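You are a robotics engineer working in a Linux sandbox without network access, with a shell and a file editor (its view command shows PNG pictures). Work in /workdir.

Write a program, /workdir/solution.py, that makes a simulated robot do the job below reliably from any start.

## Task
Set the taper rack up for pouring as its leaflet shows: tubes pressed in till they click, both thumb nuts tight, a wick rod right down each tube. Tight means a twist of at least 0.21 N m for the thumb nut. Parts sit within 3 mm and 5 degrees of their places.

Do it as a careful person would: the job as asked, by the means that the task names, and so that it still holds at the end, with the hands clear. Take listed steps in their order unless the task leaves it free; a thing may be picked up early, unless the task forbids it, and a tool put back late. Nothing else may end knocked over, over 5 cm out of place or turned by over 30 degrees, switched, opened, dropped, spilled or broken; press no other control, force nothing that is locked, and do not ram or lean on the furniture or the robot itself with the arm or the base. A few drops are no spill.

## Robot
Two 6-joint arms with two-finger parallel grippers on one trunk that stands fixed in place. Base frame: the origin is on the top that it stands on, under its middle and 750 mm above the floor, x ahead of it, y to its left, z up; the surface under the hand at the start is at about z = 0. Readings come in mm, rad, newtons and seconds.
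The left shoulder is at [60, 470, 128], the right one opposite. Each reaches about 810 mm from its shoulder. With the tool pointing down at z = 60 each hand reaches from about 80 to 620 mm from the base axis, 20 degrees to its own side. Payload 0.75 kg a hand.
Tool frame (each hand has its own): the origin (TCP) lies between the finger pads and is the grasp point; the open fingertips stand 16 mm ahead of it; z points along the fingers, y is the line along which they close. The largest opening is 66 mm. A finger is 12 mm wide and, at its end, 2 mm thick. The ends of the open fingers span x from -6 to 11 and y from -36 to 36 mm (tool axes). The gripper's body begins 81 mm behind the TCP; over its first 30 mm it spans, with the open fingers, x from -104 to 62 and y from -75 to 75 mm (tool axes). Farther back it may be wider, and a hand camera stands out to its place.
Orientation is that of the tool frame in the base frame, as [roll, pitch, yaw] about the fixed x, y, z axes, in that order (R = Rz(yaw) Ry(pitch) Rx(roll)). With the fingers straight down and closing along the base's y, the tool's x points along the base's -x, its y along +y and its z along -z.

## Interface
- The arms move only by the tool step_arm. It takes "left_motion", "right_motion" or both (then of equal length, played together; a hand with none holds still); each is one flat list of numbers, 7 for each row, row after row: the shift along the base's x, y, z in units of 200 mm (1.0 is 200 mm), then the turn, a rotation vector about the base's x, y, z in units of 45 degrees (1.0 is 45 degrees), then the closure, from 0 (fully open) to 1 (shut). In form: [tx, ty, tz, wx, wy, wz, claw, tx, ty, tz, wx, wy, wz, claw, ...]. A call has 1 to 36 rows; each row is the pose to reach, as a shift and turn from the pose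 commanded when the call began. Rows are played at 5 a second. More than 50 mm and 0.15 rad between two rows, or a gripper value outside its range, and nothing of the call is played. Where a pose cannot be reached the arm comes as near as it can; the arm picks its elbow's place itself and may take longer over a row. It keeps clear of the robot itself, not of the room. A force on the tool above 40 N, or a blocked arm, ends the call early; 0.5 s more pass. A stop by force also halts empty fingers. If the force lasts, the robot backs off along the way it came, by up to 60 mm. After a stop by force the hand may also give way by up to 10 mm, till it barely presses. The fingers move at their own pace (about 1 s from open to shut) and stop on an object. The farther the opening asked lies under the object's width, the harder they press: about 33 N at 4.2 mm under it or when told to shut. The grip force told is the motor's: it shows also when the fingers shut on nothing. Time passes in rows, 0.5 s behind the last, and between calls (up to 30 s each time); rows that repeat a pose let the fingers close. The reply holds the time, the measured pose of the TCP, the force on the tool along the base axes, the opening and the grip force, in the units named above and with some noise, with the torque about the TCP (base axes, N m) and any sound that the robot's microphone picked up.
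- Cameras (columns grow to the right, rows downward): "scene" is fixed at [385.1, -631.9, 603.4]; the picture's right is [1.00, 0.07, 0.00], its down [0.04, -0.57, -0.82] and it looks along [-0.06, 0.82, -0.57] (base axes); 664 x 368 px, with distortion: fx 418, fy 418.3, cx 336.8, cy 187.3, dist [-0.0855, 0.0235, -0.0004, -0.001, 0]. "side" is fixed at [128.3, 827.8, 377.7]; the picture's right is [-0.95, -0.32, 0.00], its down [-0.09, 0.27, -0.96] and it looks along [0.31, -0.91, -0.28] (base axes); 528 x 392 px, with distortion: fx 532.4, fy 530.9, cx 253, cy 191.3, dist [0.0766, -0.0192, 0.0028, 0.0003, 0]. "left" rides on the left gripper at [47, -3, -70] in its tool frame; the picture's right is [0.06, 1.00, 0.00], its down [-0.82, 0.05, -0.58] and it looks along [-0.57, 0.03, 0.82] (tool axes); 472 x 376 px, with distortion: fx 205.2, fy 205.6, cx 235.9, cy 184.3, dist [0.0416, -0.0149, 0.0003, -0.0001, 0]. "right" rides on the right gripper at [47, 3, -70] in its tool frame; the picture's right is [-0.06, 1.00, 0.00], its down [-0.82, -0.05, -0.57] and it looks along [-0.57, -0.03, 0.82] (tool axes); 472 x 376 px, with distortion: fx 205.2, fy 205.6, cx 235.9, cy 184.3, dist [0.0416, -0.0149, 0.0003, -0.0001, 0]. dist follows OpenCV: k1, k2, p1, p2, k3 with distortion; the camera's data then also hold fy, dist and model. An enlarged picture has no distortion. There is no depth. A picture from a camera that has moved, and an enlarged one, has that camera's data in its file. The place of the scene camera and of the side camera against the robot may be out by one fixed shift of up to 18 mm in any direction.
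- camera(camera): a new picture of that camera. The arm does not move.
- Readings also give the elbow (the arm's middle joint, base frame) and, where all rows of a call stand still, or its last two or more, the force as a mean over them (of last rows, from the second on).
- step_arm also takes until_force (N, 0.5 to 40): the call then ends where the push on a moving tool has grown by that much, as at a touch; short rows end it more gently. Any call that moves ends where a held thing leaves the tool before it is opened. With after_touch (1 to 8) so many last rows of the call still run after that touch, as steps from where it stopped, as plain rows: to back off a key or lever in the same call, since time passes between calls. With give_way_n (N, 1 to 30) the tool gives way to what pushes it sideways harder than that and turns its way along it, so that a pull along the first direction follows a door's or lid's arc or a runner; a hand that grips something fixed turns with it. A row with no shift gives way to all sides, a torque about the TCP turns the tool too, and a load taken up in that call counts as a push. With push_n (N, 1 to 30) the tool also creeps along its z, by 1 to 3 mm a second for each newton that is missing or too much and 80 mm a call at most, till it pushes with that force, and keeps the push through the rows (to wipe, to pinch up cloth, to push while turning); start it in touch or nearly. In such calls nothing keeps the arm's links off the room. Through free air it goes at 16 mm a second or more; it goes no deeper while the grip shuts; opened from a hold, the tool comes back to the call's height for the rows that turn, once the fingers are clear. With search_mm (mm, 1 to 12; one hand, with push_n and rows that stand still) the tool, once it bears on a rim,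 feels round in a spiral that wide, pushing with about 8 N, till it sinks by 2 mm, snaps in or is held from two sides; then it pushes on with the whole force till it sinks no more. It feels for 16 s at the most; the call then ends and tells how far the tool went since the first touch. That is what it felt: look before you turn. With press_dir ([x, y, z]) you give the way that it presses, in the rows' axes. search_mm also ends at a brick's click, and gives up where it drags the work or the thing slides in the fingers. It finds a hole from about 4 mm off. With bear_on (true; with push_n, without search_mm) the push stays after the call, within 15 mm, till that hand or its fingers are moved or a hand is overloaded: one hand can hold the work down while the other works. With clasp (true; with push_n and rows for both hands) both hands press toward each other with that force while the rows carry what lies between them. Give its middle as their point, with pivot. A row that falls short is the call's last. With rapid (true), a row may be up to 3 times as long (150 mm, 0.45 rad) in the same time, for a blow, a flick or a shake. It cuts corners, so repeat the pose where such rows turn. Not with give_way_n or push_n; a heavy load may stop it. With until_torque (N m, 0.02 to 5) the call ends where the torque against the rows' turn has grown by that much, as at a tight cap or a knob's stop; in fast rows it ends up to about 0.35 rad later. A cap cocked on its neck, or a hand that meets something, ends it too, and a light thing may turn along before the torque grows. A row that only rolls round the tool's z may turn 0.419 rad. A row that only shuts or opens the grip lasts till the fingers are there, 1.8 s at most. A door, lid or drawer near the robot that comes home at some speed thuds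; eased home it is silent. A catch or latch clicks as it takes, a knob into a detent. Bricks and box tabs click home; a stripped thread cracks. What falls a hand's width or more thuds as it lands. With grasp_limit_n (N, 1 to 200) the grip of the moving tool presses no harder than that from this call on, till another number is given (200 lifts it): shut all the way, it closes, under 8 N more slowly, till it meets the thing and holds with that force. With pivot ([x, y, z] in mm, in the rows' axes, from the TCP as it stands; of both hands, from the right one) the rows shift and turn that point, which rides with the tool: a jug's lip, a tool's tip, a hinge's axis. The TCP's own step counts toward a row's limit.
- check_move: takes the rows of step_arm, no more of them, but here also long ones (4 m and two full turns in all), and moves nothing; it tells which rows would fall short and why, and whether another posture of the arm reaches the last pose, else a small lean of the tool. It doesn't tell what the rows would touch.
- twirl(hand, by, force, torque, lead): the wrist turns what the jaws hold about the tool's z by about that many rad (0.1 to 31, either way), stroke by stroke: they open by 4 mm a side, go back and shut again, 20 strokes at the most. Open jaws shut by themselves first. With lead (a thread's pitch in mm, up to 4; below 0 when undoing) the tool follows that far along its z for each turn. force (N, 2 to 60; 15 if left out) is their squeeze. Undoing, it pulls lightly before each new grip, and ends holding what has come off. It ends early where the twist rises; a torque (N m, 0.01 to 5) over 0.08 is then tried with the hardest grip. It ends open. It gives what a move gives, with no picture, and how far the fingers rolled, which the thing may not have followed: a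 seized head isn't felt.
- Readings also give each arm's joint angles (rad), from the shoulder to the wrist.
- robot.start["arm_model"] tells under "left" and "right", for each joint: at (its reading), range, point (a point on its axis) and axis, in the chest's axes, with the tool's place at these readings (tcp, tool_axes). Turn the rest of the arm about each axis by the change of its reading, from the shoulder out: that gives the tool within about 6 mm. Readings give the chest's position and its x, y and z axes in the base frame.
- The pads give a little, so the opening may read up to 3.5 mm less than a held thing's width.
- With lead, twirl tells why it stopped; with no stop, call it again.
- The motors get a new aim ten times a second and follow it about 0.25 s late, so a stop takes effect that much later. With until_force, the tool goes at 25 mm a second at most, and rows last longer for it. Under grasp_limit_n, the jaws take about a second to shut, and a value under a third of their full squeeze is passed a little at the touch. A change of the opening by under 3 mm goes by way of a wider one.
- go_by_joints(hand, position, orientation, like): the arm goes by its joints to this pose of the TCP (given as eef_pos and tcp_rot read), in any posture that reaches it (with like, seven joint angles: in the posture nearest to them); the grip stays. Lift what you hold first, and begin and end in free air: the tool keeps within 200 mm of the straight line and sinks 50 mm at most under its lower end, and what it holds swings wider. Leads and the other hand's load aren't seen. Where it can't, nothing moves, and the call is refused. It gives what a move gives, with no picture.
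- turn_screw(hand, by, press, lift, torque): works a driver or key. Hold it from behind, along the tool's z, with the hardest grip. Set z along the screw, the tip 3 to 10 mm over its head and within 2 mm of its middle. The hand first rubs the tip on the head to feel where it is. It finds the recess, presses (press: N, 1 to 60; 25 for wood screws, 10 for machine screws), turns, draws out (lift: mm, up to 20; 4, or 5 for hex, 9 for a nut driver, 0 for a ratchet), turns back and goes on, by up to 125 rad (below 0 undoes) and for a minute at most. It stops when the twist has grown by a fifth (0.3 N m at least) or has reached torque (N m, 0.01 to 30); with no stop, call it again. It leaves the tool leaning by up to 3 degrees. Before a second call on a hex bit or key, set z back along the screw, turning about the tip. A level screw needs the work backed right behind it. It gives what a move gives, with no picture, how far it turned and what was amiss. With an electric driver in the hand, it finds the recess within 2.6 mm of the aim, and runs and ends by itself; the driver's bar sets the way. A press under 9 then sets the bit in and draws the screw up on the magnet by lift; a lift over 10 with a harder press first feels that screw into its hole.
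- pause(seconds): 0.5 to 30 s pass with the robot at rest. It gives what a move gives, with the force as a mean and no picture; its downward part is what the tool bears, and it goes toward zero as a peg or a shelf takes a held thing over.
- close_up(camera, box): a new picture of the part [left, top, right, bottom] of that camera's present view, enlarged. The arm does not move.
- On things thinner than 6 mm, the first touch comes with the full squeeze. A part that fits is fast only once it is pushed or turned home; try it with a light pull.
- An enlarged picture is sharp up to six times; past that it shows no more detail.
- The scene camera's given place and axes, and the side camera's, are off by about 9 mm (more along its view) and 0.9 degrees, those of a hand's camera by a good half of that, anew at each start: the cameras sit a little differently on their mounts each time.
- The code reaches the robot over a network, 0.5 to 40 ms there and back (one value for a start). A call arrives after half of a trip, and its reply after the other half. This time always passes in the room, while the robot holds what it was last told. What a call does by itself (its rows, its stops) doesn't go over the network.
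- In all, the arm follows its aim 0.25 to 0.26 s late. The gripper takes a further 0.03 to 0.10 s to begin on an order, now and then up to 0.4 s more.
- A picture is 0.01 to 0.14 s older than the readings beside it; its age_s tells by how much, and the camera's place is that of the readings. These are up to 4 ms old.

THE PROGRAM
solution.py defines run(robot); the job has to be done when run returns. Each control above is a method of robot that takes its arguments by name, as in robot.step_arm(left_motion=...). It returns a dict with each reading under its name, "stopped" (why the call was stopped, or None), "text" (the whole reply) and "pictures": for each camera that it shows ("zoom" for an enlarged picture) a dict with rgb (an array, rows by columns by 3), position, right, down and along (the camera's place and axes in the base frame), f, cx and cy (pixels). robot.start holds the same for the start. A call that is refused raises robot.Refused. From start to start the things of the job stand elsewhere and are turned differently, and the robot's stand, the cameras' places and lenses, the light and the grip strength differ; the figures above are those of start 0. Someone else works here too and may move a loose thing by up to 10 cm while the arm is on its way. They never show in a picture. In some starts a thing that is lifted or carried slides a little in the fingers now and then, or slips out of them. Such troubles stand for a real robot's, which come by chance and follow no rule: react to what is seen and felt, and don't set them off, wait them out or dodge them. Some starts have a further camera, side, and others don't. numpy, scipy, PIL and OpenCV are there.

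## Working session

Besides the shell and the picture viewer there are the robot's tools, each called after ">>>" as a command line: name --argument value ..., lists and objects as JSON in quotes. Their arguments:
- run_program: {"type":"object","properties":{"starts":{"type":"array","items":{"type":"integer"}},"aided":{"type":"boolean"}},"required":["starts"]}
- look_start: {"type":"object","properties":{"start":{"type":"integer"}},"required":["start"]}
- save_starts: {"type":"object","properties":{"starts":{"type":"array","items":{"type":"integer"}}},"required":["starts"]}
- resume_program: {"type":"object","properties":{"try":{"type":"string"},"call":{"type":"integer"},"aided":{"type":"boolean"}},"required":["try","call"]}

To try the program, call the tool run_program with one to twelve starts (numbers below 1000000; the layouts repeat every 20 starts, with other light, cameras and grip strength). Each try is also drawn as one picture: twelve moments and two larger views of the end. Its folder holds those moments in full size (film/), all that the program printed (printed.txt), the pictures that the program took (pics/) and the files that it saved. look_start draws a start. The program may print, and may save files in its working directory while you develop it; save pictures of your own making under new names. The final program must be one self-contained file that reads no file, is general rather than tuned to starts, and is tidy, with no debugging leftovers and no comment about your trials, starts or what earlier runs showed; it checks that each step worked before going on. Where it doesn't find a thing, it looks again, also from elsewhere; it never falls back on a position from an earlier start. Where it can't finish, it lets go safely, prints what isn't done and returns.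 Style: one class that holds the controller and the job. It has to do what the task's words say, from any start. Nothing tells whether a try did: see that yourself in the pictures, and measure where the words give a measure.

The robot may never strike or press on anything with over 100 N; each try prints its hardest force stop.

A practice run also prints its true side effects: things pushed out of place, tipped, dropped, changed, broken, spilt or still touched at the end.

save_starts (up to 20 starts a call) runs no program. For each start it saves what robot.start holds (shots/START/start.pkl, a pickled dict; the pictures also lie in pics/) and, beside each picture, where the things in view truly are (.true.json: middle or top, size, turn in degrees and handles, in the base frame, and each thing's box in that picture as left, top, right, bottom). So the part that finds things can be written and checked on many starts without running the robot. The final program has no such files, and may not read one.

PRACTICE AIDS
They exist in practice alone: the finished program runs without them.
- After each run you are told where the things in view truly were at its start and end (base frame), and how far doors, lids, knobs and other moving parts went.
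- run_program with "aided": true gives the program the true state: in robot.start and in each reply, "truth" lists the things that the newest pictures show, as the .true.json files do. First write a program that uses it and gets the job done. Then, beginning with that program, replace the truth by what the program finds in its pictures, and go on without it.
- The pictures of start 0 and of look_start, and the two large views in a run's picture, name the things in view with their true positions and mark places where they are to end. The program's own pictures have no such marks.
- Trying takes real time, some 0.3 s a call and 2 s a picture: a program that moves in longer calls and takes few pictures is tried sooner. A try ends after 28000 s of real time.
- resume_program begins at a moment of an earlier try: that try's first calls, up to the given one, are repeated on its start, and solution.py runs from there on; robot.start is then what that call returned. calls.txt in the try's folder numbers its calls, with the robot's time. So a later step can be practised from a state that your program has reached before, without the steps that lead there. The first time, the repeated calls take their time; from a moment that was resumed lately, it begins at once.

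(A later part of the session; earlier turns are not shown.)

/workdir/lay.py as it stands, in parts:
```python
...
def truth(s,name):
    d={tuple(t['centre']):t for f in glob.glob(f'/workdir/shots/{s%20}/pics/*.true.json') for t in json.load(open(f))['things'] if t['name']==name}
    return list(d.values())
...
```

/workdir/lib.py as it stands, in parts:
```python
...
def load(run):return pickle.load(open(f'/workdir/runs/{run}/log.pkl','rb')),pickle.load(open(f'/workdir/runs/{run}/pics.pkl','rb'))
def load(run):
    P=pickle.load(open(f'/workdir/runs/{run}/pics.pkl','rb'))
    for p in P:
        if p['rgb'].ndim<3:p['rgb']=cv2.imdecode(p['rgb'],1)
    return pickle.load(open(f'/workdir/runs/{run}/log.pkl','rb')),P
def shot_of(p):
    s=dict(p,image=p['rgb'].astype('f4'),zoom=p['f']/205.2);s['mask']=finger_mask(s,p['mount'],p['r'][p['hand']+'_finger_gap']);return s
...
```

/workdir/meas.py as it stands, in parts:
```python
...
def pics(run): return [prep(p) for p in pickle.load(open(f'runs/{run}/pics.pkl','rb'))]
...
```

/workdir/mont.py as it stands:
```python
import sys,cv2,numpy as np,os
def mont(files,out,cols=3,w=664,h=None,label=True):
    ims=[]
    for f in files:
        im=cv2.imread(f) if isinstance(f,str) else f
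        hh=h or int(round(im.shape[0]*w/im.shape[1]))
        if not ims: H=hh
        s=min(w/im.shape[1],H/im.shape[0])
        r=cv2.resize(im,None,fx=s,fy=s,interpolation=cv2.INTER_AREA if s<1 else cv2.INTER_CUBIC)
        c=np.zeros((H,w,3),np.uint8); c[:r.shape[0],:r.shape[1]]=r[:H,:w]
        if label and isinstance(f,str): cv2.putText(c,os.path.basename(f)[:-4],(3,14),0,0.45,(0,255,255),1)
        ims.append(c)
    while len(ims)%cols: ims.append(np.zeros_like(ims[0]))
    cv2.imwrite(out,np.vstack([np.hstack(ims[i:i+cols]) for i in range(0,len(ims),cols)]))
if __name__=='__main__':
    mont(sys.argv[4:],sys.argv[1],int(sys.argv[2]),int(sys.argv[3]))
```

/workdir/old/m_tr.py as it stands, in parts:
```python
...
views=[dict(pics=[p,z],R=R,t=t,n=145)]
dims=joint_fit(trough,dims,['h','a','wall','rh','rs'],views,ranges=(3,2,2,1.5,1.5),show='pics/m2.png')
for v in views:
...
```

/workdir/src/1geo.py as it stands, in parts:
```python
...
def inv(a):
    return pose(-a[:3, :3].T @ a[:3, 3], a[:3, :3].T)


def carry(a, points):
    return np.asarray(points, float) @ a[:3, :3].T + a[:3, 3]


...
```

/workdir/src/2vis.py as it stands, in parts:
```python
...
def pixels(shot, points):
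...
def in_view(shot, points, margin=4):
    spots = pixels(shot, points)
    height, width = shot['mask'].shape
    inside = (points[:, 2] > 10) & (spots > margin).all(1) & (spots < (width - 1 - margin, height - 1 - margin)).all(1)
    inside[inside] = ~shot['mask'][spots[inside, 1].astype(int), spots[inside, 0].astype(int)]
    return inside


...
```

```bash
cd /workdir; cat src/6steps.py src/7more.py src/8dev.py x_a.py
```

```text
    # Gripping and carrying

    def obstacles(self, but=None, axis=None):
        """Points on everything that stands on the table, but for one thing and for what is gripped at an upright axis."""
        points = np.vstack([self.extent(thing) for thing in self.things if thing is not but and thing.pose is not None])
        return points if axis is None else points[np.linalg.norm(points[:, :2] - axis[:2], axis=1) > 13]

    def best_pose(self, arm, poses, gap, points, most=580, height=0):
        """Of (cost, pose) pairs, the cheapest one that the arm reaches, also that much higher, with room for the hand."""
        rated = []
        for cost, goal in poses:
            length = stretch(arm, raised(goal, height))
            if length < most:
                room = min(clearance(raised(goal, z), gap, points) for z in (0, 12, 30, 60))
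                rated.append((cost + max(0, length - 555) / 40 + max(0, 9 - room) / 3 + 10 * (room < 1), goal))
        for cost, goal in sorted(rated, key=lambda pair: pair[0]):
            angles, miss = posture(arm, goal)
            if miss < 1 and angles[2] < 2.75:
                return cost, goal
        return np.inf, None

    def around(self, arm, point, tilt, span=150):
        """(cost, pose) pairs for the TCP at a point, facing all ways."""
        return [(abs(off) / 120, pose(point, tool_axes(bearing(arm, point) + off * DEG, tilt)))
                for off in range(-span, span + 1, 10)]

    def grasp(self, arm, goal, gap, shape, where, tip, width):
        """Comes down on a part that stands at pose where, shuts the fingers and checks what they hold."""
        arm.claw = 1 - gap / 66
        self.fly(arm, leaned(arm, raised(goal, 45)))
        self.settle(arm, leaned(arm, raised(goal, 34)), (0, 0, 0), 1.0)
        if self.travel(arm, goal, 6, until_force=10)['stopped']:
            raise RuntimeError('the fingers met something on the way down')
        self.jaws(arm, 0)
        if not width - 4.5 < self.sense(arm, 'finger_gap') < width + 2:
            raise RuntimeError('the fingers did not shut on the part')
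        held = inv(self.tool(arm)) @ where
        held[1, 3] = 0
        arm.load = SimpleNamespace(shape=shape, held=held, width=width, own_tip=np.array(tip, float), tip=carry(held, tip))

    def lift(self, arm, height):
        self.travel(arm, leaned(arm, raised(self.tool(arm), height), self.lowest(arm), 595), 7)

    def check_load(self, arm, shots, cov):
        """Measures how the part lies in the fingers."""
        load = arm.load
        if self.sense(arm, 'finger_gap') < load.width - 6:
            raise RuntimeError('the part has left the fingers')
        seen, share, _ = self.fit(load.shape, inv(arm.mount) @ load.held, cov, shots)
        if share > 0.45:
            load.held = arm.mount @ seen
            load.tip = carry(load.held, load.own_tip)
        return share > 0.45

    def upright(self, arm, goal, seat):
        """The tool pose nearest to goal that holds the part along the seat's z with its tip at the seat."""
        axis = goal[:3, :3] @ arm.load.held[:3, 2]
        axes = turn(unit(np.cross(axis, seat[:3, 2])) * np.arccos(min(1, axis @ seat[:3, 2]))) @ goal[:3, :3]
        return pose(seat[:3, 3] - axes @ arm.load.tip, axes)

    def release(self, arm, gap, height):
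        self.jaws(arm, gap)
        arm.load = None
        self.lift(arm, height)

    def standing_parts(self, arm, block):
        """Poses of the parts that stand in a block."""
        found = self.slots(block, self.inspect(arm, block))[:len(block.parts)]
        block.parts = [(block.parts[0][0], slot) for _, slot, _ in found]
        return [where for _, _, where in found]

    def take_from(self, arm, block, tilt, depth, gap, length, width):
        """Takes the handiest part out of a block, gripped that far under its top."""
        plans = []
        for k, where in enumerate(self.standing_parts(arm, block)):
            poses = self.around(arm, carry(where, (0, 0, -depth)), tilt)
            cost, goal = self.best_pose(arm, poses, gap, self.obstacles(axis=where[:3, 3]), height=35)
            plans.append((cost + np.linalg.norm(where[:3, 3] - arm.shoulder) / 200, k, goal, where))
        cost, k, goal, where = min(plans, key=lambda plan: plan[0])
        if goal is None:
            raise RuntimeError(f'the {block.name} is out of reach')
        self.grasp(arm, goal, gap, block.parts[k][0], where, (0, 0, -length), width)
        del block.parts[k]
        self.lift(arm, 45)

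    # Tubes

    def set_tube(self, x):
        arm, depth = self.left, 15
        point = carry(self.where(self.rack), (x, 0, TUBE_TOP - depth))
        poses = [(cost + tilt / 40, goal) for tilt in range(0, 41, 5) for cost, goal in self.around(arm, point, tilt * DEG, 90)]
        goal = self.best_pose(arm, poses, 30, self.obstacles(), height=30)[1]
        if goal is None:
            raise RuntimeError('the rack is out of reach')
        self.take_from(arm, self.tube_block, np.arccos(-goal[2, 2]), depth, 40, TUBE_LENGTH, 22)
        for attempt in range(4):
            seat = self.where(self.rack) @ pose((x, 0, BASE_TOP))
            hover = leaned(arm, self.upright(arm, goal, raised(seat, 28)), arm.load.tip)
            self.travel(arm, hover, 10) if attempt else self.fly(arm, hover, until_force=10)
            shots = self.look(arm, self.rack, carry(seat, surface([box((-50, -50, 0), (50, 50, 0)), drum(0, 0, 0, 125, 12)])))
            if not shots:
                self.inspect(arm, self.rack)
                continue
            self.check_load(arm, shots, spread((3, 3, 0.01), (2, 2, 6)))
            seat = self.rack.pose @ pose((x, 0, BASE_TOP))
            self.settle(arm, self.upright(arm, goal, raised(seat, 4)), arm.load.tip)
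            if self.press_home(arm, seat):
                self.release(arm, 30, 45)
                self.rack.shape = joined(self.rack.shape, tube_shape(), (x, 0, TUBE_TOP))
                return
        raise RuntimeError('a tube does not click in')

    def press_home(self, arm, seat):
        self.sounds.clear()
        for depth, force in ((26, 9), (8, 12)):
            self.sink(arm, depth, force)
            self.tell(arm, 'sink tip %s' % carry(inv(seat) @ self.tool(arm), arm.load.tip))
            if self.sounds[-1:] == ['snap']:
                return True
        return False

    # Trough

    def plan_trough(self):
        """The arm, its pose on the trough and its pose with the trough on the rack."""
        plans, points = [], self.obstacles(but=self.trough)
        for arm in self.arms:
            for tilt in (0, 8, 16, 24):
                grips = [flat(0, 0, yaw) @ pose((0, 0, 17), tool_axes(0, tilt * DEG)) for yaw in (0, np.pi)]
                ends = []
                for where, height in ((self.where(self.trough), 0), (raised(self.where(self.rack), SHOULDER_TOP), 45)):
                    poses = [(abs(wrap(heading(-(where @ grip)[:3, 0]) - bearing(arm, where[:3, 3]))) / 2, where @ grip)
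                             for grip in grips]
                    ends.append(self.best_pose(arm, poses, 60, points if height == 0 else points - 50 * UP, height=height))
                plans.append((ends[0][0] + ends[1][0] + tilt / 30, arm, ends[0][1], ends[1][1]))
        cost, *plan = min(plans, key=lambda plan: plan[0])
        if np.isinf(cost):
            raise RuntimeError('the trough is out of reach')
        return plan

    def set_trough(self):
        self.inspect(self.plan_trough()[0], self.trough)
        arm, pick, place = self.plan_trough()
        where = self.trough.pose
        self.grasp(arm, where @ inv(self.where(self.trough)) @ pick, 62, self.trough.shape, where, (0, 0, 0), 49.6)
        self.trough.pose = None
        self.lift(arm, 45)
        self.place = place
        self.check('held')
        self.lay_trough(arm, place)

    def lay_trough(self, arm, place):
        for _ in range(2):
            self.check_load(arm, self.inspect(arm, self.rack)[:1], spread((0.5, 3, 0.5), (2, 0.5, 2)))
            held = arm.load.held
            seats = [self.rack.pose @ flat(0, 0, yaw, SHOULDER_TOP) for yaw in (0, np.pi)]
            seat = max(seats, key=lambda seat: seat[:3, 0] @ (place @ held)[:3, 0])
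            self.fly(arm, raised(seat @ inv(held), 36))
            self.settle(arm, raised(seat @ inv(held), 27), carry(held, [(x, 0, 0) for x in POSTS]))
            self.sink(arm, 18, 6)
            ends = carry(inv(seat) @ self.tool(arm) @ held, [(x, 0, 0) for x in POSTS])
            self.tell(arm, 'ends %s' % ends.ravel())
            if ends[:, 2].max() < 14:
                self.release(arm, 62, 45)
                self.rack.shape = joined(self.rack.shape, trough_shape(), (0, 0, SHOULDER_TOP))
                return
        raise RuntimeError('the trough does not go down on the rack')

    # Thumb nuts

    def stud(self, x):
        return self.where(self.rack) @ pose((x, 0, STUD_TOP))

    def take_nut(self, arm, nut):
        self.inspect(arm, nut)
        point = carry(nut.pose, (0, 0, 18.5))
        goal = self.best_pose(arm, self.around(arm, point, 0), 46, self.obstacles(but=nut), height=35, most=600)[1]
        self.grasp(arm, goal, 46, nut.shape, nut.pose, (0, 0, 0), 27.8)
        nut.pose = None
        self.lift(arm, 45)


import pickle,time,traceback
np.set_printoptions(precision=2,suppress=True,linewidth=200)
U6=np.r_[[1/DEG]*3,1,1,1]
class Dev(Job):
    def __init__(s,robot,ck=None):
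        s.log=[];s.pics=[];s.t0=time.time();s.n=0;s.fits=[];s.quiet=0
        if ck: s.__dict__.update(pickle.loads(ck));s.robot=robot;print('resumed',s.n,robot.start.get('clock'),s.reading['clock'])
        else: Job.__init__(s,robot)
        s.log.append(dict(name='start',kw={},r={k:v for k,v in robot.start.items() if k!='pictures'},n=s.n))
    def say(s,*a):print(f'#{s.n} t{s.reading["clock"]:.0f}',*a)
    def check(s,name):
        s.say('CHECKPOINT',name)
        pickle.dump({k:v for k,v in s.__dict__.items() if k not in('robot','log','pics','fits','t0')},open(f'ck_{name}.pkl','wb'))
    def call(s,name,**kw):
        s.n+=1;r=Job.call(s,name,**kw)
        s.log.append(dict(name=name,kw=kw,r={k:v for k,v in r.items() if k!='pictures'},n=s.n))
        for c,p in r.get('pictures',{}).items():
            s.pics.append(dict(p,hand=kw.get('camera'),n=s.n,tag=getattr(s,'tag',None),r={k:v for k,v in s.reading.items() if k not in('pictures','text')}))
        if r.get('stopped') or r.get('heard'):s.say('  ',name,'STOP',str(r.get('stopped')).split('; the commanded')[0].replace('the force on the tool changed by as much as was asked','until_force'),'HEARD',r.get('heard'))
        return r
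    def shoot(s,arm,points=None):
        sh=Job.shoot(s,arm,points);sh['n']=s.n;s.pics[-1].update(mount=arm.mount,camera=s.camera(sh));return sh
    def fit(s,shape,expected,cov,shots,blockers=()):
        f=Job.fit(s,shape,expected,cov,shots,blockers);s.share=f[1];s.moved=twist_of(inv(expected)@f[0])*U6
        s.fits.append(dict(shape=shape,expected=expected,cov=cov,ns=[x['n'] for x in shots],blockers=blockers,seen=f[0],share=f[1],who=traceback.extract_stack()[-2].name));return f
    def locate(s,thing,shots,*a,**k):
        ok=Job.locate(s,thing,shots,*a,**k);s.say('locate',shots[0]['arm'].hand,thing.name,ok,'%.2f'%s.share,s.state[thing.slot]*[1,1,1/DEG],'moved',s.moved);return ok
    def spot(s,*a,**k):
        r=Job.spot(s,*a,**k);s.say('  spot %.2f'%s.share,s.moved);return r
    def check_load(s,arm,*a,**k):
        r=Job.check_load(s,arm,*a,**k);s.say('  load %.2f'%s.share,s.moved,'tip',arm.load.tip);return r
    def settle(s,arm,goal,points,*a,**k):
        n=s.n;Job.settle(s,arm,goal,points,*a,**k);s.say('  settle',s.n-n,(carry(s.tool(arm),points)-carry(goal,points)).ravel(),'stretch %.0f tilt %.0f'%(stretch(arm,goal),np.arccos(min(1,-goal[2,2]))/DEG))
    def lift(s,arm,h,*a,**k):
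        T=s.tool(arm);Job.lift(s,arm,h,*a,**k);s.say('  lift',h,apart(T,s.tool(arm))*U6,'gap',s.sense(arm,'finger_gap'),'grip',s.sense(arm,'gripper_force'),'F',s.sense(arm,'ft_force'))
    def grasp(s,arm,goal,*a,**k):
        Job.grasp(s,arm,goal,*a,**k);s.say('  grasp miss',apart(goal,s.tool(arm))*U6,'held',arm.load.held[:3,3])
    def tell(s,a,tag):
        s.say('  ',tag,'F',s.sense(a,'ft_force'),'M',s.sense(a,'moment'),'gap',s.sense(a,'finger_gap'))
    def true(s,*names):
        for t in s.call('camera',camera='scene').get('truth',[]):
            if t['name'] in names:print('   TRUE',t['name'],t['centre'],t['yaw'],t['tilt'],t['foot_top_z'])
    def save(s):
        for p in s.pics:p['rgb']=cv2.imencode('.png',p['rgb'])[1]
        pickle.dump(s.log,open('log.pkl','wb'));pickle.dump(s.pics,open('pics.pkl','wb'));pickle.dump(s.fits,open('fits.pkl','wb'))
CK=None
def run(robot):
    import io,contextlib
    s=Dev(robot,CK);out=io.StringIO();res='ok'
    with contextlib.redirect_stdout(out):
        try: res=experiment(s) or res
        except Exception as e: print(traceback.format_exc());res=repr(e)
    open('out.txt','w').write(out.getvalue());s.save();print(res,'wall %.0f'%(time.time()-s.t0))
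def experiment(s):
    s.survey()
    s.set_trough()
    for a in s.arms:
        x=min(POSTS,key=lambda x:stretch(a,s.stud(x)));nut=min([n for n in s.nuts if n.pose is not None],key=lambda n:stretch(a,n.pose))
        s.take_nut(a,nut)
        p=s.stud(x)[:3,3];az=bearing(a,p)
        s.view(a,p,125,az);sh=s.look(a,s.rack,carry(s.stud(x),surface([box((-25,-25,-12),(25,25,-12))])))
        sh=[s.shoot(a),s.shoot(a,carry(s.tool(a),surface([drum(0,0,0,16,16)])))]
        s.check_load(a,sh,spread((2,2,.01),(2,2,2)))
        seat=s.rack.pose@pose((x,0,STUD_TOP));g=s.upright(a,pose(p,tool_axes(az)),seat)
        s.travel(a,leaned(a,raised(g,14),a.load.tip,600),10);s.settle(a,raised(g,4),a.load.tip,.4)
        def tell(t):s.tell(a,t+' tip %s'%carry(inv(seat)@s.tool(a),a.load.tip))
        s.shoot(a,carry(s.tool(a),surface([drum(0,0,0,16,16)])))
        s.sink(a,14,6,.8);tell('sunk');s.check('nut'+a.hand)
        s.shoot(a,carry(s.tool(a),surface([drum(0,0,0,16,16)])))
        for by in (6.3,15,31,31):
            r=s.call('twirl',hand=a.hand,by=by,lead=1.25,torque=.3);tell('twirl');print('     ',{k:v for k,v in r.items() if not k.startswith(('left_','right_','chest','text','pictures'))},[l for l in r['text'].split('\n') if not l.startswith(('left_','right_','chest'))])
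            s.shoot(a,carry(s.tool(a),surface([drum(0,0,0,16,26)])))
            if r['stopped']:break
        s.release(a,46,40)
    s.inspect(a,s.rack)
```

View /workdir/start0/pics/000_scene.png

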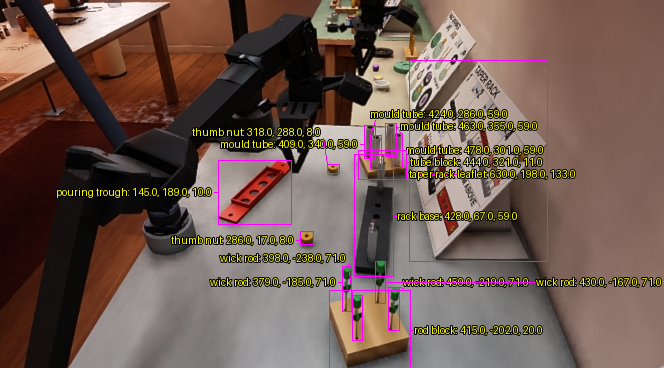

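```bash
cd /workdir; cat lib.py last.py show.py lay.py ck.py; ls runs | tail -30; ls runs/015_start3 runs/015_start3/* | head -60; ls shots
```

```text
import pickle,time,glob,sys,json
exec(compile(''.join(open(_f).read() for _f in sorted(glob.glob('/workdir/src/[1-7]*.py'))),'src','exec'))
from mont import mont
np.set_printoptions(precision=2,suppress=True,linewidth=200)
def gam(p,g=.7):return np.ascontiguousarray((255*(p['rgb'][:,:,::-1]/255.)**g).astype('u1'))
def rd(r,h):return pose(r[h+'_eef_pos'],Rotation.from_euler('xyz',r[h+'_tcp_rot']).as_matrix())
def load(run):return pickle.load(open(f'/workdir/runs/{run}/log.pkl','rb')),pickle.load(open(f'/workdir/runs/{run}/pics.pkl','rb'))
def load(run):
    P=pickle.load(open(f'/workdir/runs/{run}/pics.pkl','rb'))
    for p in P:
        if p['rgb'].ndim<3:p['rgb']=cv2.imdecode(p['rgb'],1)
    return pickle.load(open(f'/workdir/runs/{run}/log.pkl','rb')),P
def shot_of(p):
    s=dict(p,image=p['rgb'].astype('f4'),zoom=p['f']/205.2);s['mask']=finger_mask(s,p['mount'],p['r'][p['hand']+'_finger_gap']);return s
def draw(p,items,s=2):
    im=cv2.resize(gam(p,.65),None,fx=s,fy=s,interpolation=cv2.INTER_CUBIC)
    for (shape,seen,bl),col in zip(items,[(0,255,0),(255,0,255),(255,255,0),(0,0,255),(0,255,255)]*9):
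        X=carry(seen,visible_edges(shape,seen,bl)[0]);X=X[in_view(p,X)]
        for u in pixels(p,X):cv2.circle(im,(int(round((u[0]+.5)*s-.5)),int(round((u[1]+.5)*s-.5))),1,col,-1)
    cv2.putText(im,str(p['n']),(5,25),0,.9,(0,255,255),2);return im
def show(run,ns,cols=3,w=620,out='pics/m.png'):
    L,P=load(run);F=pickle.load(open(f'/workdir/runs/{run}/fits.pkl','rb'))
    return [draw(shot_of(p),[(f['shape'],f['seen'],f['blockers']) for f in F if p['n'] in f['ns']]) if 'mount' in p else gam(p) for p in P if p['n'] in ns]
def ofit(shape,e,cov,shots,bl=()):
    rng=np.random.default_rng(0)
    st=[e]+search(shape,e,cov,shots[0],bl,rng);b=max((refine(shape,x,e,cov,shots[:1],bl) for x in st),key=lambda f:f[1])
    return refine(shape,b[0],e,cov,shots,bl)
def tune(mk,x0,cases,steps=(.5,.25,.1)):
    x=np.array(x0,float);sc=lambda x:np.mean([refine(mk(*x),st,e,c,sh,bl)[1] for st,e,c,sh,bl in cases]);b=sc(x);print('start',b)
    for d in steps:
        for _ in range(4):
            imp=0
            for i in range(len(x)):
                for sg in(1,-1):
                    y=x.copy();y[i]+=sg*d;v=sc(y)
                    if v>b+1e-4:x,b,imp=y,v,1
            if not imp:break
    print(x,b);return x
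def trace(run,a,b,h):
    for l in pickle.load(open(f'/workdir/runs/{run}/log.pkl','rb')):
        r=l['r'];m=l['kw'].get(h+'_motion')
        if a<=l['n']<=b and m:print(l['n'],len(m)//7,np.array(m[-7:-4])*200,'%.2f'%m[-1],r[h+'_eef_pos'],r[h+'_ft_force'],r[h+'_finger_gap'],r[h+'_joint angles'],r.get('heard') or '',r.get('stopped') or '',[k for k in r if not k.startswith(('left_','right_','chest','text','stopped','clock','heard','left j','right j'))])
from lib import *
# last.py [run] [first [count]] : montage of the pictures of a run
run=sys.argv[1];L,P=load(run);ns=[p['n'] for p in P];print(ns)
if len(sys.argv)>2:ns=[n for n in ns if n>=int(sys.argv[2])][:int((sys.argv+[9])[3])]
ims=show(run,ns[:12]);c=2 if len(ims)<5 else 3 if len(ims)<10 else 4
mont(ims,'pics/m.png',c,{2:640,3:500,4:420}[c])
from lib import *
# show.py run n,n,n [run n,n ...]
ims=sum([show(r,[int(x) for x in ns.split(',')]) for r,ns in zip(sys.argv[1::2],sys.argv[2::2])],[])
c=min(3,len(ims)) if len(ims)!=4 else 2
mont(ims,'pics/m.png',c,{1:900,2:700,3:560}[c])
from lib import *
def truth(s,name):
    d={tuple(t['centre']):t for f in glob.glob(f'/workdir/shots/{s%20}/pics/*.true.json') for t in json.load(open(f))['things'] if t['name']==name}
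    return list(d.values())
if __name__=='__main__':
  SL,SR=np.array([60,470]),np.array([60,-470]);D=lambda p,S:np.linalg.norm(np.array(p)[...,:2]-S,axis=-1).round().astype(int)
  ims=[]
  for s in range(20):
    r=truth(s,'rack base')[0];W=flat(*r['centre'][:2],wrap(r['yaw']*DEG-1.3,np.pi)+1.3)
    P=carry(W,[(x,0,0) for x in(-115,-60,60,115)]);N=[t['centre'] for t in truth(s,'thumb nut')];Rr=[t['centre'] for t in truth(s,'wick rod')];T=truth(s,'pouring trough')
    print(s,'yaw',round(heading(W[:3,0])/DEG),'L',D(P,SL),'R',D(P,SR),'nuts',[(int(D(n,SL)),int(D(n,SR))) for n in N],'rods L',D(Rr,SL).max(),'R',D(Rr,SR).max(),'trough',[(int(D(t['centre'],SL)),int(D(t['centre'],SR))) for t in T])
    im=np.full((400,330,3),255,'u1');px=lambda p:np.round((np.array(p)[...,:2]*(1,-1)+(0,480))/2).astype('i4')
    for nm,c in(('rack base',(0,0,0)),('pouring trough',(0,0,255)),('tube block',(0,140,200)),('rod block',(0,160,0)),('thumb nut',(200,0,200)),('taper rack leaflet',(150,150,150))):
        for t in truth(s,nm):cv2.polylines(im,[px(carry(flat(*t['centre'][:2],t['yaw']*DEG),np.array([(1,1,0),(1,-1,0),(-1,-1,0),(-1,1,0)])*t['size']/2))],True,c,2)
    for S in(SL,SR):cv2.circle(im,tuple(px(S).tolist()),280,(255,150,0),1)
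    cv2.putText(im,str(s),(3,390),0,.7,(0,0,0),2);ims.append(im)
  mont(ims,'pics/m.png',7,280)
import sys,zlib,base64,re
run,name=sys.argv[1:3]
b=open(f'/workdir/runs/{run}/ck_{name}.pkl','rb').read()
open('/workdir/ck_data.py','w').write('import zlib,base64\nCK=zlib.decompress(base64.b64decode(%r))\n'%base64.b64encode(zlib.compress(b)))
print([l for l in open(f'/workdir/runs/{run}/out.txt') if 'CHECKPOINT '+name in l])
002_start11
003_start0
004_start0
004_start4
005_start0
005_start4
006_start4
007_start0
007_start13
007_start16
007_start4
008_start4
009_start4
010_start4
011_start16
011_start2
011_start4
011_start7
012_start4
013_start4
014_start16
015_start2
015_start3
runs/015_start3/calls.txt
runs/015_start3/ck_held.pkl
runs/015_start3/ck_nutleft.pkl
runs/015_start3/film.png
runs/015_start3/fits.pkl
runs/015_start3/log.pkl
runs/015_start3/out.txt
runs/015_start3/pics.pkl
runs/015_start3/printed.txt
runs/015_start3/solution.py

runs/015_start3:
calls.txt
ck_held.pkl
ck_nutleft.pkl
film
film.png
fits.pkl
log.pkl
out.txt
pics
pics.pkl
printed.txt
solution.py

runs/015_start3/film:
00_0s.png
01_21s.png
02_38s.png
03_59s.png
04_79s.png
05_105s.png
06_133s.png
07_162s.png
08_198s.png
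09_236s.png
10_340s.png
11_511s.png

runs/015_start3/pics:
000_left.json
000_left.png
000_right.json
000_right.png
000_scene.json
000_scene.png
000_side.json
000_side.png
002_left.json
002_left.png
003_left.json
003_left.png
004_zoom.json
004_zoom.png
006_left.json
006_left.png
009_right.json
009_right.png
010_right.json
010_right.png
0
1
10
11
12
13
14
15
16
17
18
19
2
3
4
5
6
7
8
9
```

```bash
cd /workdir; export OMP_NUM_THREADS=1 OPENBLAS_NUM_THREADS=1; python3 lay.py; cat runs/015_start3/out.txt | cut -c1-330 | tail -50
```

```text
0 yaw 85 L [629 588 507 475] R [554 599 704 753] nuts [(316, 801), (506, 537)] rods L 792 R 478 trough [(294, 664)]
1 yaw 122 L [673 618 499 445] R [589 603 650 677] nuts [(621, 366)] rods L 771 R 438 trough [(440, 525)]
2 yaw 103 L [622 570 460 411] R [524 560 647 691] nuts [(349, 689), (500, 498)] rods L 807 R 515 trough [(324, 639)]
3 yaw 92 L [622 575 480 440] R [534 577 676 724] nuts [(240, 787), (557, 418)] rods L 775 R 493 trough [(404, 575)]
4 yaw 81 L [598 557 480 450] R [537 586 697 749] nuts [(253, 724), (632, 403)] rods L 763 R 517 trough [(360, 616)]
5 yaw 86 L [535 489 396 360] R [528 579 692 744] nuts [(180, 769), (628, 360)] rods L 669 R 472 trough [(365, 624)]
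6 yaw 102 L [630 581 477 433] R [579 614 699 741] nuts [(284, 698), (702, 417)] rods L 805 R 526 trough [(386, 676)]
7 yaw 71 L [608 575 516 496] R [531 583 699 753] nuts [(314, 641), (582, 471)] rods L 772 R 535 trough [(438, 557)]
8 yaw 87 L [596 552 464 429] R [540 587 693 743] nuts [(256, 752), (695, 376)] rods L 793 R 503 trough [(428, 569)]
9 yaw 23 L [492 490 507 524] R [494 532 623 668] nuts [(180, 802), (414, 539)] rods L 708 R 504 trough [(271, 680)]
10 yaw 115 L [641 587 471 419] R [579 602 667 701] nuts [(234, 773), (430, 540)] rods L 757 R 438 trough [(452, 579)]
11 yaw 84 L [557 518 443 416] R [589 638 749 800] nuts [(265, 759), (629, 419)] rods L 711 R 563 trough [(413, 571)]
12 yaw 122 L [639 585 467 413] R [625 641 692 721] nuts [(331, 620), (596, 376)] rods L 748 R 547 trough [(403, 636)]
13 yaw 0 L [419 444 515 554] R [582 601 655 686] nuts [(207, 830), (492, 523)] rods L 699 R 423 trough [(395, 553)]
14 yaw 95 L [615 567 468 426] R [541 582 679 726] nuts [(365, 700), (608, 408)] rods L 769 R 461 trough [(441, 538)]
15 yaw 105 L [550 502 404 363] R [652 689 776 819] nuts [(192, 911), (489, 508)] rods L 657 R 559 trough [(249, 715)]
16 yaw 106 L [532 481 375 329] R [612 650 740 784] nuts [(175, 870), (584, 485)] rods L 712 R 607 trough [(309, 645)]
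17 yaw 71 L [591 556 494 473] R [520 574 691 744] nuts [(340, 620), (538, 413)] rods L 754 R 482 trough [(442, 589)]
18 yaw 98 L [558 508 405 361] R [555 598 697 745] nuts [(288, 706), (471, 531)] rods L 707 R 546 trough [(500, 455)]
19 yaw 88 L [634 590 501 465] R [536 581 682 731] nuts [(261, 771), (455, 487)] rods L 753 R 424 trough [(422, 586)]
#96 t179 locate left nut False 0.51 [ 92. 488.   0.] moved [-0.04  0.04  0.01 -0.23  0.6   0.43]
#98 t181 locate left nut False 0.49 [144. 520.   0.] moved [-0.01  0.01 -0.    1.63 -0.49  0.3 ]
#100 t186 locate left nut False 0.49 [548. 256.   0.] moved [ -0.05  -0.04   0.01  40.15 -49.45   0.08]
#104 t194 locate left nut False 0.52 [544. 248.   0.] moved [ -0.03  -0.02   0.    43.13 -39.39  -0.02]
#106 t198 locate left nut True 0.58 [273.46 559.91   0.  ] moved [ 0.    0.01  0.11 54.52 40.42  0.88]
#109 t200 locate left nut False 0.34 [273.46 559.91   0.  ] moved [-0.01 -0.03 -0.04  0.74 -0.92 -0.21]
#113 t207 locate left nut False 0.30 [512. 220.   0.] moved [-0.    0.   -0.   -0.84  0.65 -0.03]
#117 t214 locate left nut False 0.51 [548. 256.   0.] moved [ -0.03  -0.03  -0.03  37.97 -48.26   0.06]
#119 t219 locate left nut False 0.48 [144. 520.   0.] moved [-0.   -0.01  0.11 65.64 41.39  1.06]
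#121 t224 locate left nut True 0.83 [224.1  288.65   5.44] moved [ 0.    0.    5.64  4.   -3.16 -0.26]
#124 t225 locate left nut True 0.81 [225.13 287.52   8.04] moved [ 0.04 -0.01  2.69  0.5  -0.49 -0.92]
#128 t234   settle 2 [ 0.05  0.06 -0.62] stretch 276 tilt 0
#130 t237   grasp miss [ 0.11 -0.21  0.33  0.94  0.12  0.69] held [ 0.57  0.   19.19]
#131 t240   lift 45 [-0.11  0.34 -0.38 -0.37 -0.7  44.38] gap 26.6 grip 28.7 F [ 0.7 -1.1 -2.7]
#135 t244 locate left rack True 0.75 [382.16  47.76  91.77] moved [ 0.05  0.25  0.1  -0.82 -3.72  1.17]
#137 t244   load 0.82 [-0.42 -0.47  0.    1.37 -1.39  0.35] tip [-1.35  0.34 18.84]
#142 t255   settle 4 [-0.08 -0.32 -0.65] stretch 492 tilt 0
#144 t259    step_arm STOP stopped in row 16 (left hand): until_force HEARD None
#144 t259    sunk tip [-1.11 -2.02 -6.18] F [-0.4  0.5 -1.2] M [-0.08 -0.07  0.01] gap 26.4
#144 t259 CHECKPOINT nutleft
#146 t288    twirl tip [-1.36 -1.03 -8.87] F [ 1.  -0.6 -0.4] M [ 0.05 -0.07  0.02] gap 41.6
      {'stopped': None, 'clock': 287.6, 'fingers rolled': 6.301, 'strokes': 4} ['clock: 287.6', 'fingers rolled: 6.301', 'strokes: 4']
#148 t340    twirl tip [ -0.17   1.14 -12.04] F [ 0.  -0.5  0.2] M [-0.09  0.01  0.  ] gap 41.6
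      {'stopped': None, 'clock': 339.9, 'fingers rolled': 14.992, 'strokes': 6} ['clock: 339.9', 'fingers rolled: 14.992', 'strokes: 6']
#150 t407    twirl tip [  1.7   -0.63 -13.68] F [0.5 1.2 0.7] M [0.02 0.   0.  ] gap 62.5
      {'stopped': None, 'clock': 407.0, 'fingers rolled': 16.057, 'strokes': 6} ['clock: 407.0', 'fingers rolled: 16.057', 'strokes: 6']
#152 t489    twirl STOP the grip shut on nothing HEARD None
#152 t489    twirl tip [-26.41   0.92  -6.52] F [-0.6  0.4  0.4] M [-0.04  0.   -0.01] gap 0.0
      {'stopped': 'the grip shut on nothing', 'clock': 489.2, 'fingers rolled': 4.503, 'strokes': 3} ['clock: 489.2', 'fingers rolled: 4.503', 'strokes: 3', 'stopped: the grip shut on nothing']
#155 t493   lift 40 [-0.41 -0.42 -0.23  0.42 -1.25 46.47] gap 46.0 grip 0.0 F [-0.1 -0.3 -1. ]
#159 t500 locate right nut True 0.76 [179.51 -95.39   5.1 ] moved [-0.15  0.01  1.72  0.99  0.11 -0.67]
#163 t508   settle 2 [-0.65  0.84  0.02] stretch 412 tilt 0
#164 t511    step_arm STOP stopped in row 7 (right hand): until_force HEARD None
Traceback (most recent call last):
  File "solution.py", line 1131, in run
    try: res=experiment(s) or res
             ~~~~~~~~~~^^^
  File "solution.py", line 1139, in experiment
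    s.take_nut(a,nut)
    ~~~~~~~~~~^^^^^^^
  File "solution.py", line 1076, in take_nut
    self.grasp(arm, goal, 46, nut.shape, nut.pose, (0, 0, 0), 27.8)
    ~~~~~~~~~~^^^^^^^^^^^^^^^^^^^^^^^^^^^^^^^^^^^^^^^^^^^^^^^^^^^^^
  File "solution.py", line 1117, in grasp
    Job.grasp(s,arm,goal,*a,**k);s.say('  grasp miss',apart(goal,s.tool(arm))*U6,'held',arm.load.held[:3,3])
    ~~~~~~~~~^^^^^^^^^^^^^^^^^^^
  File "solution.py", line 931, in grasp
    raise RuntimeError('the fingers met something on the way down')
RuntimeError: the fingers met something on the way down
```

View /workdir/pics/m.png

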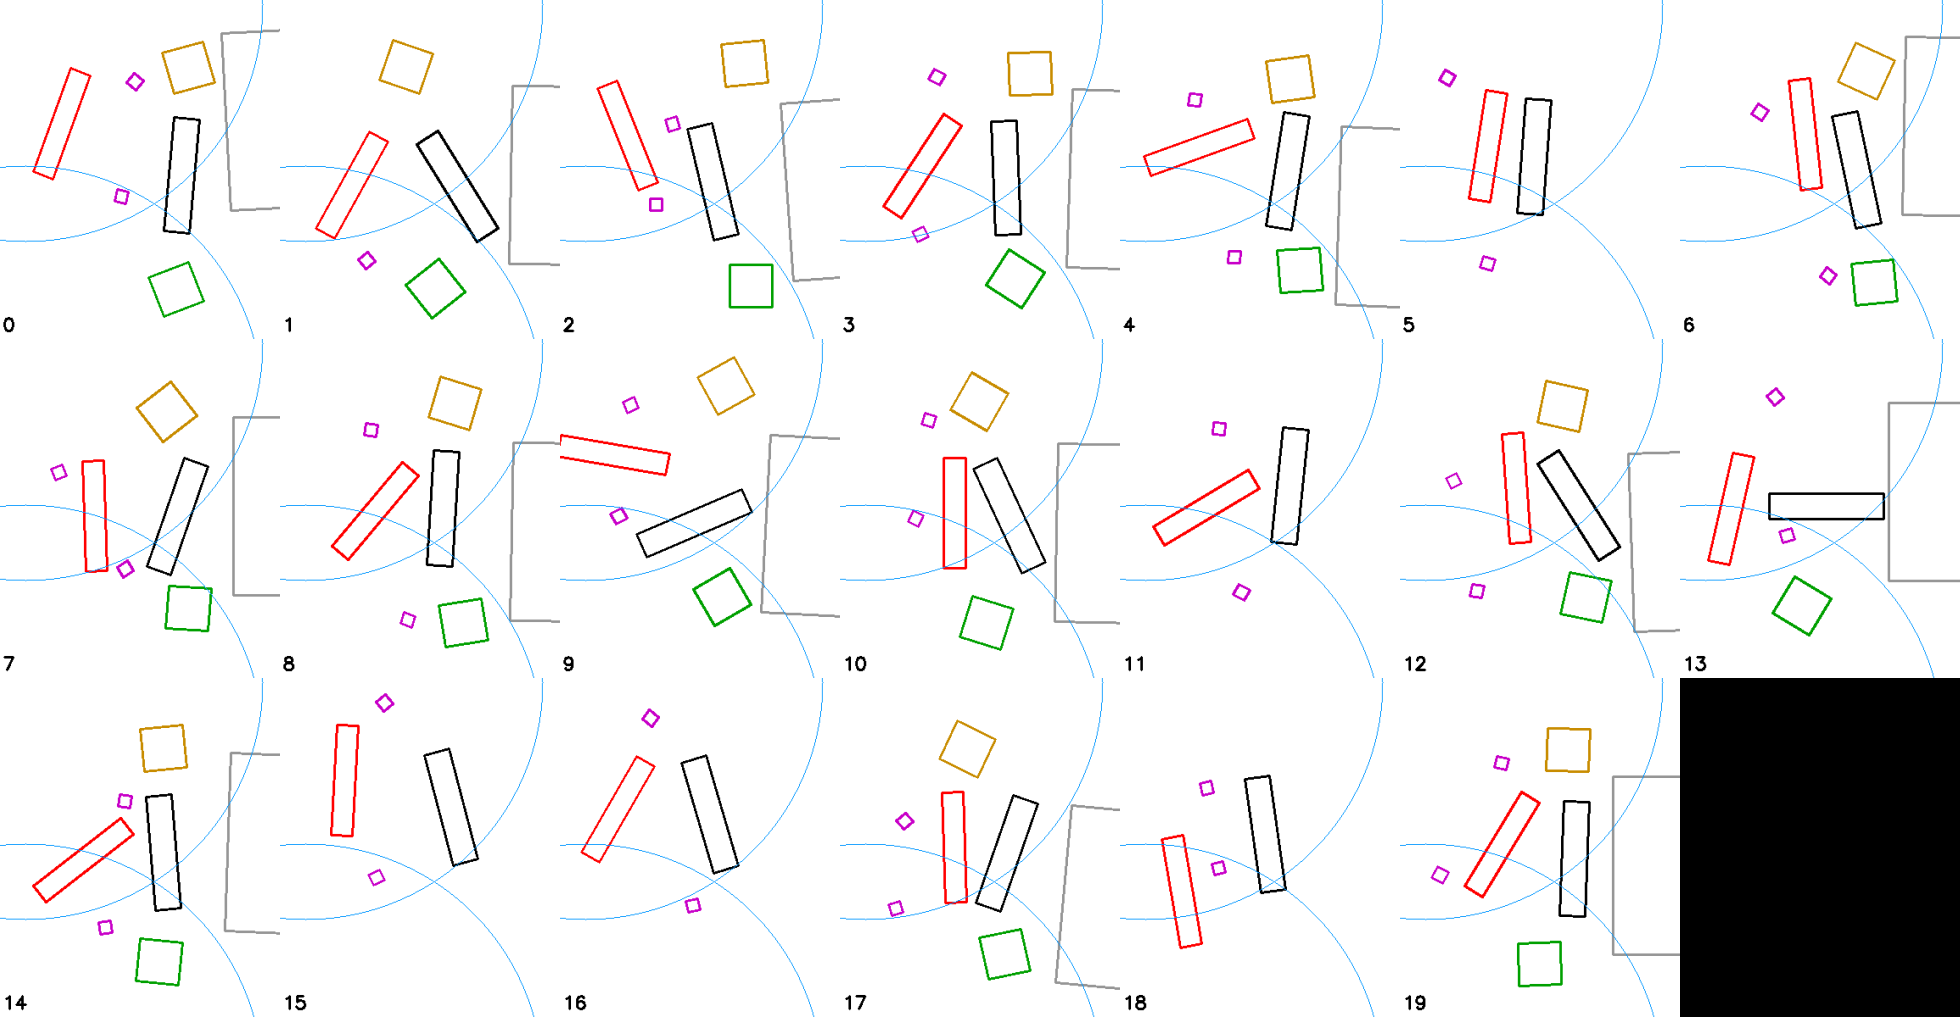

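```bash
cd /workdir; export OMP_NUM_THREADS=1 OPENBLAS_NUM_THREADS=1; cat > ns.py <<'E'
from lay import *
import os
def overviews():
    out={}
    for r in sorted(os.listdir('runs')):
        if not os.path.exists(f'runs/{r}/pics.pkl') or int(r[:3])<7:continue
        s=int(r.split('start')[1]);L,P=load(r)
        O=[p for p in P if 'camera' in p and p['f']<300 and abs(p['camera'][2,3]-400)<25 and p['n']<16]
        O=list({(p['hand'],tuple(p['r'][p['hand']+'_eef_pos'])):p for p in O}.values())
        if len(O)>=3:out[s]=(r,O)
    return out
if __name__=='__main__':
    V=overviews();ims=[]
    for s,(r,O) in V.items():
        print(s,r,[(p['n'],p['hand']) for p in O])
        for t in truth(s,'thumb nut'):
            for p in O:
                X=carry(inv(p['camera']),[t['centre']]);sh=shot_of(p)
                if in_view(sh,X)[0]:
                    u=pixels(sh,X)[0];im=cv2.getRectSubPix(np.ascontiguousarray(p['rgb'][:,:,::-1]),(64,64),tuple(u));im=cv2.resize(im,(128,128),interpolation=cv2.INTER_CUBIC);cv2.putText(im,str(s),(2,14),0,.5,(0,255,255),1);ims.append(im)
    mont(ims,'pics/m.png',10,128)
    mont([np.ascontiguousarray(p['rgb'][:,:,::-1]) for s in (3,2,16) for p in V[s][1][:4]],'pics/m2.png',4,400)
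E
python3 ns.py
```

```text
0 007_start0 [(3, 'left'), (6, 'left'), (9, 'right'), (12, 'right')]
13 007_start13 [(3, 'left'), (6, 'left'), (9, 'right'), (12, 'right')]
16 011_start16 [(3, 'left'), (6, 'left'), (9, 'right'), (12, 'right')]
4 011_start4 [(3, 'left'), (6, 'left'), (9, 'right'), (12, 'right')]
2 015_start2 [(3, 'left'), (6, 'left'), (9, 'right'), (12, 'right')]
7 011_start7 [(3, 'left'), (6, 'left'), (9, 'right'), (12, 'right')]
3 015_start3 [(3, 'left'), (6, 'left'), (9, 'right'), (12, 'right')]
```

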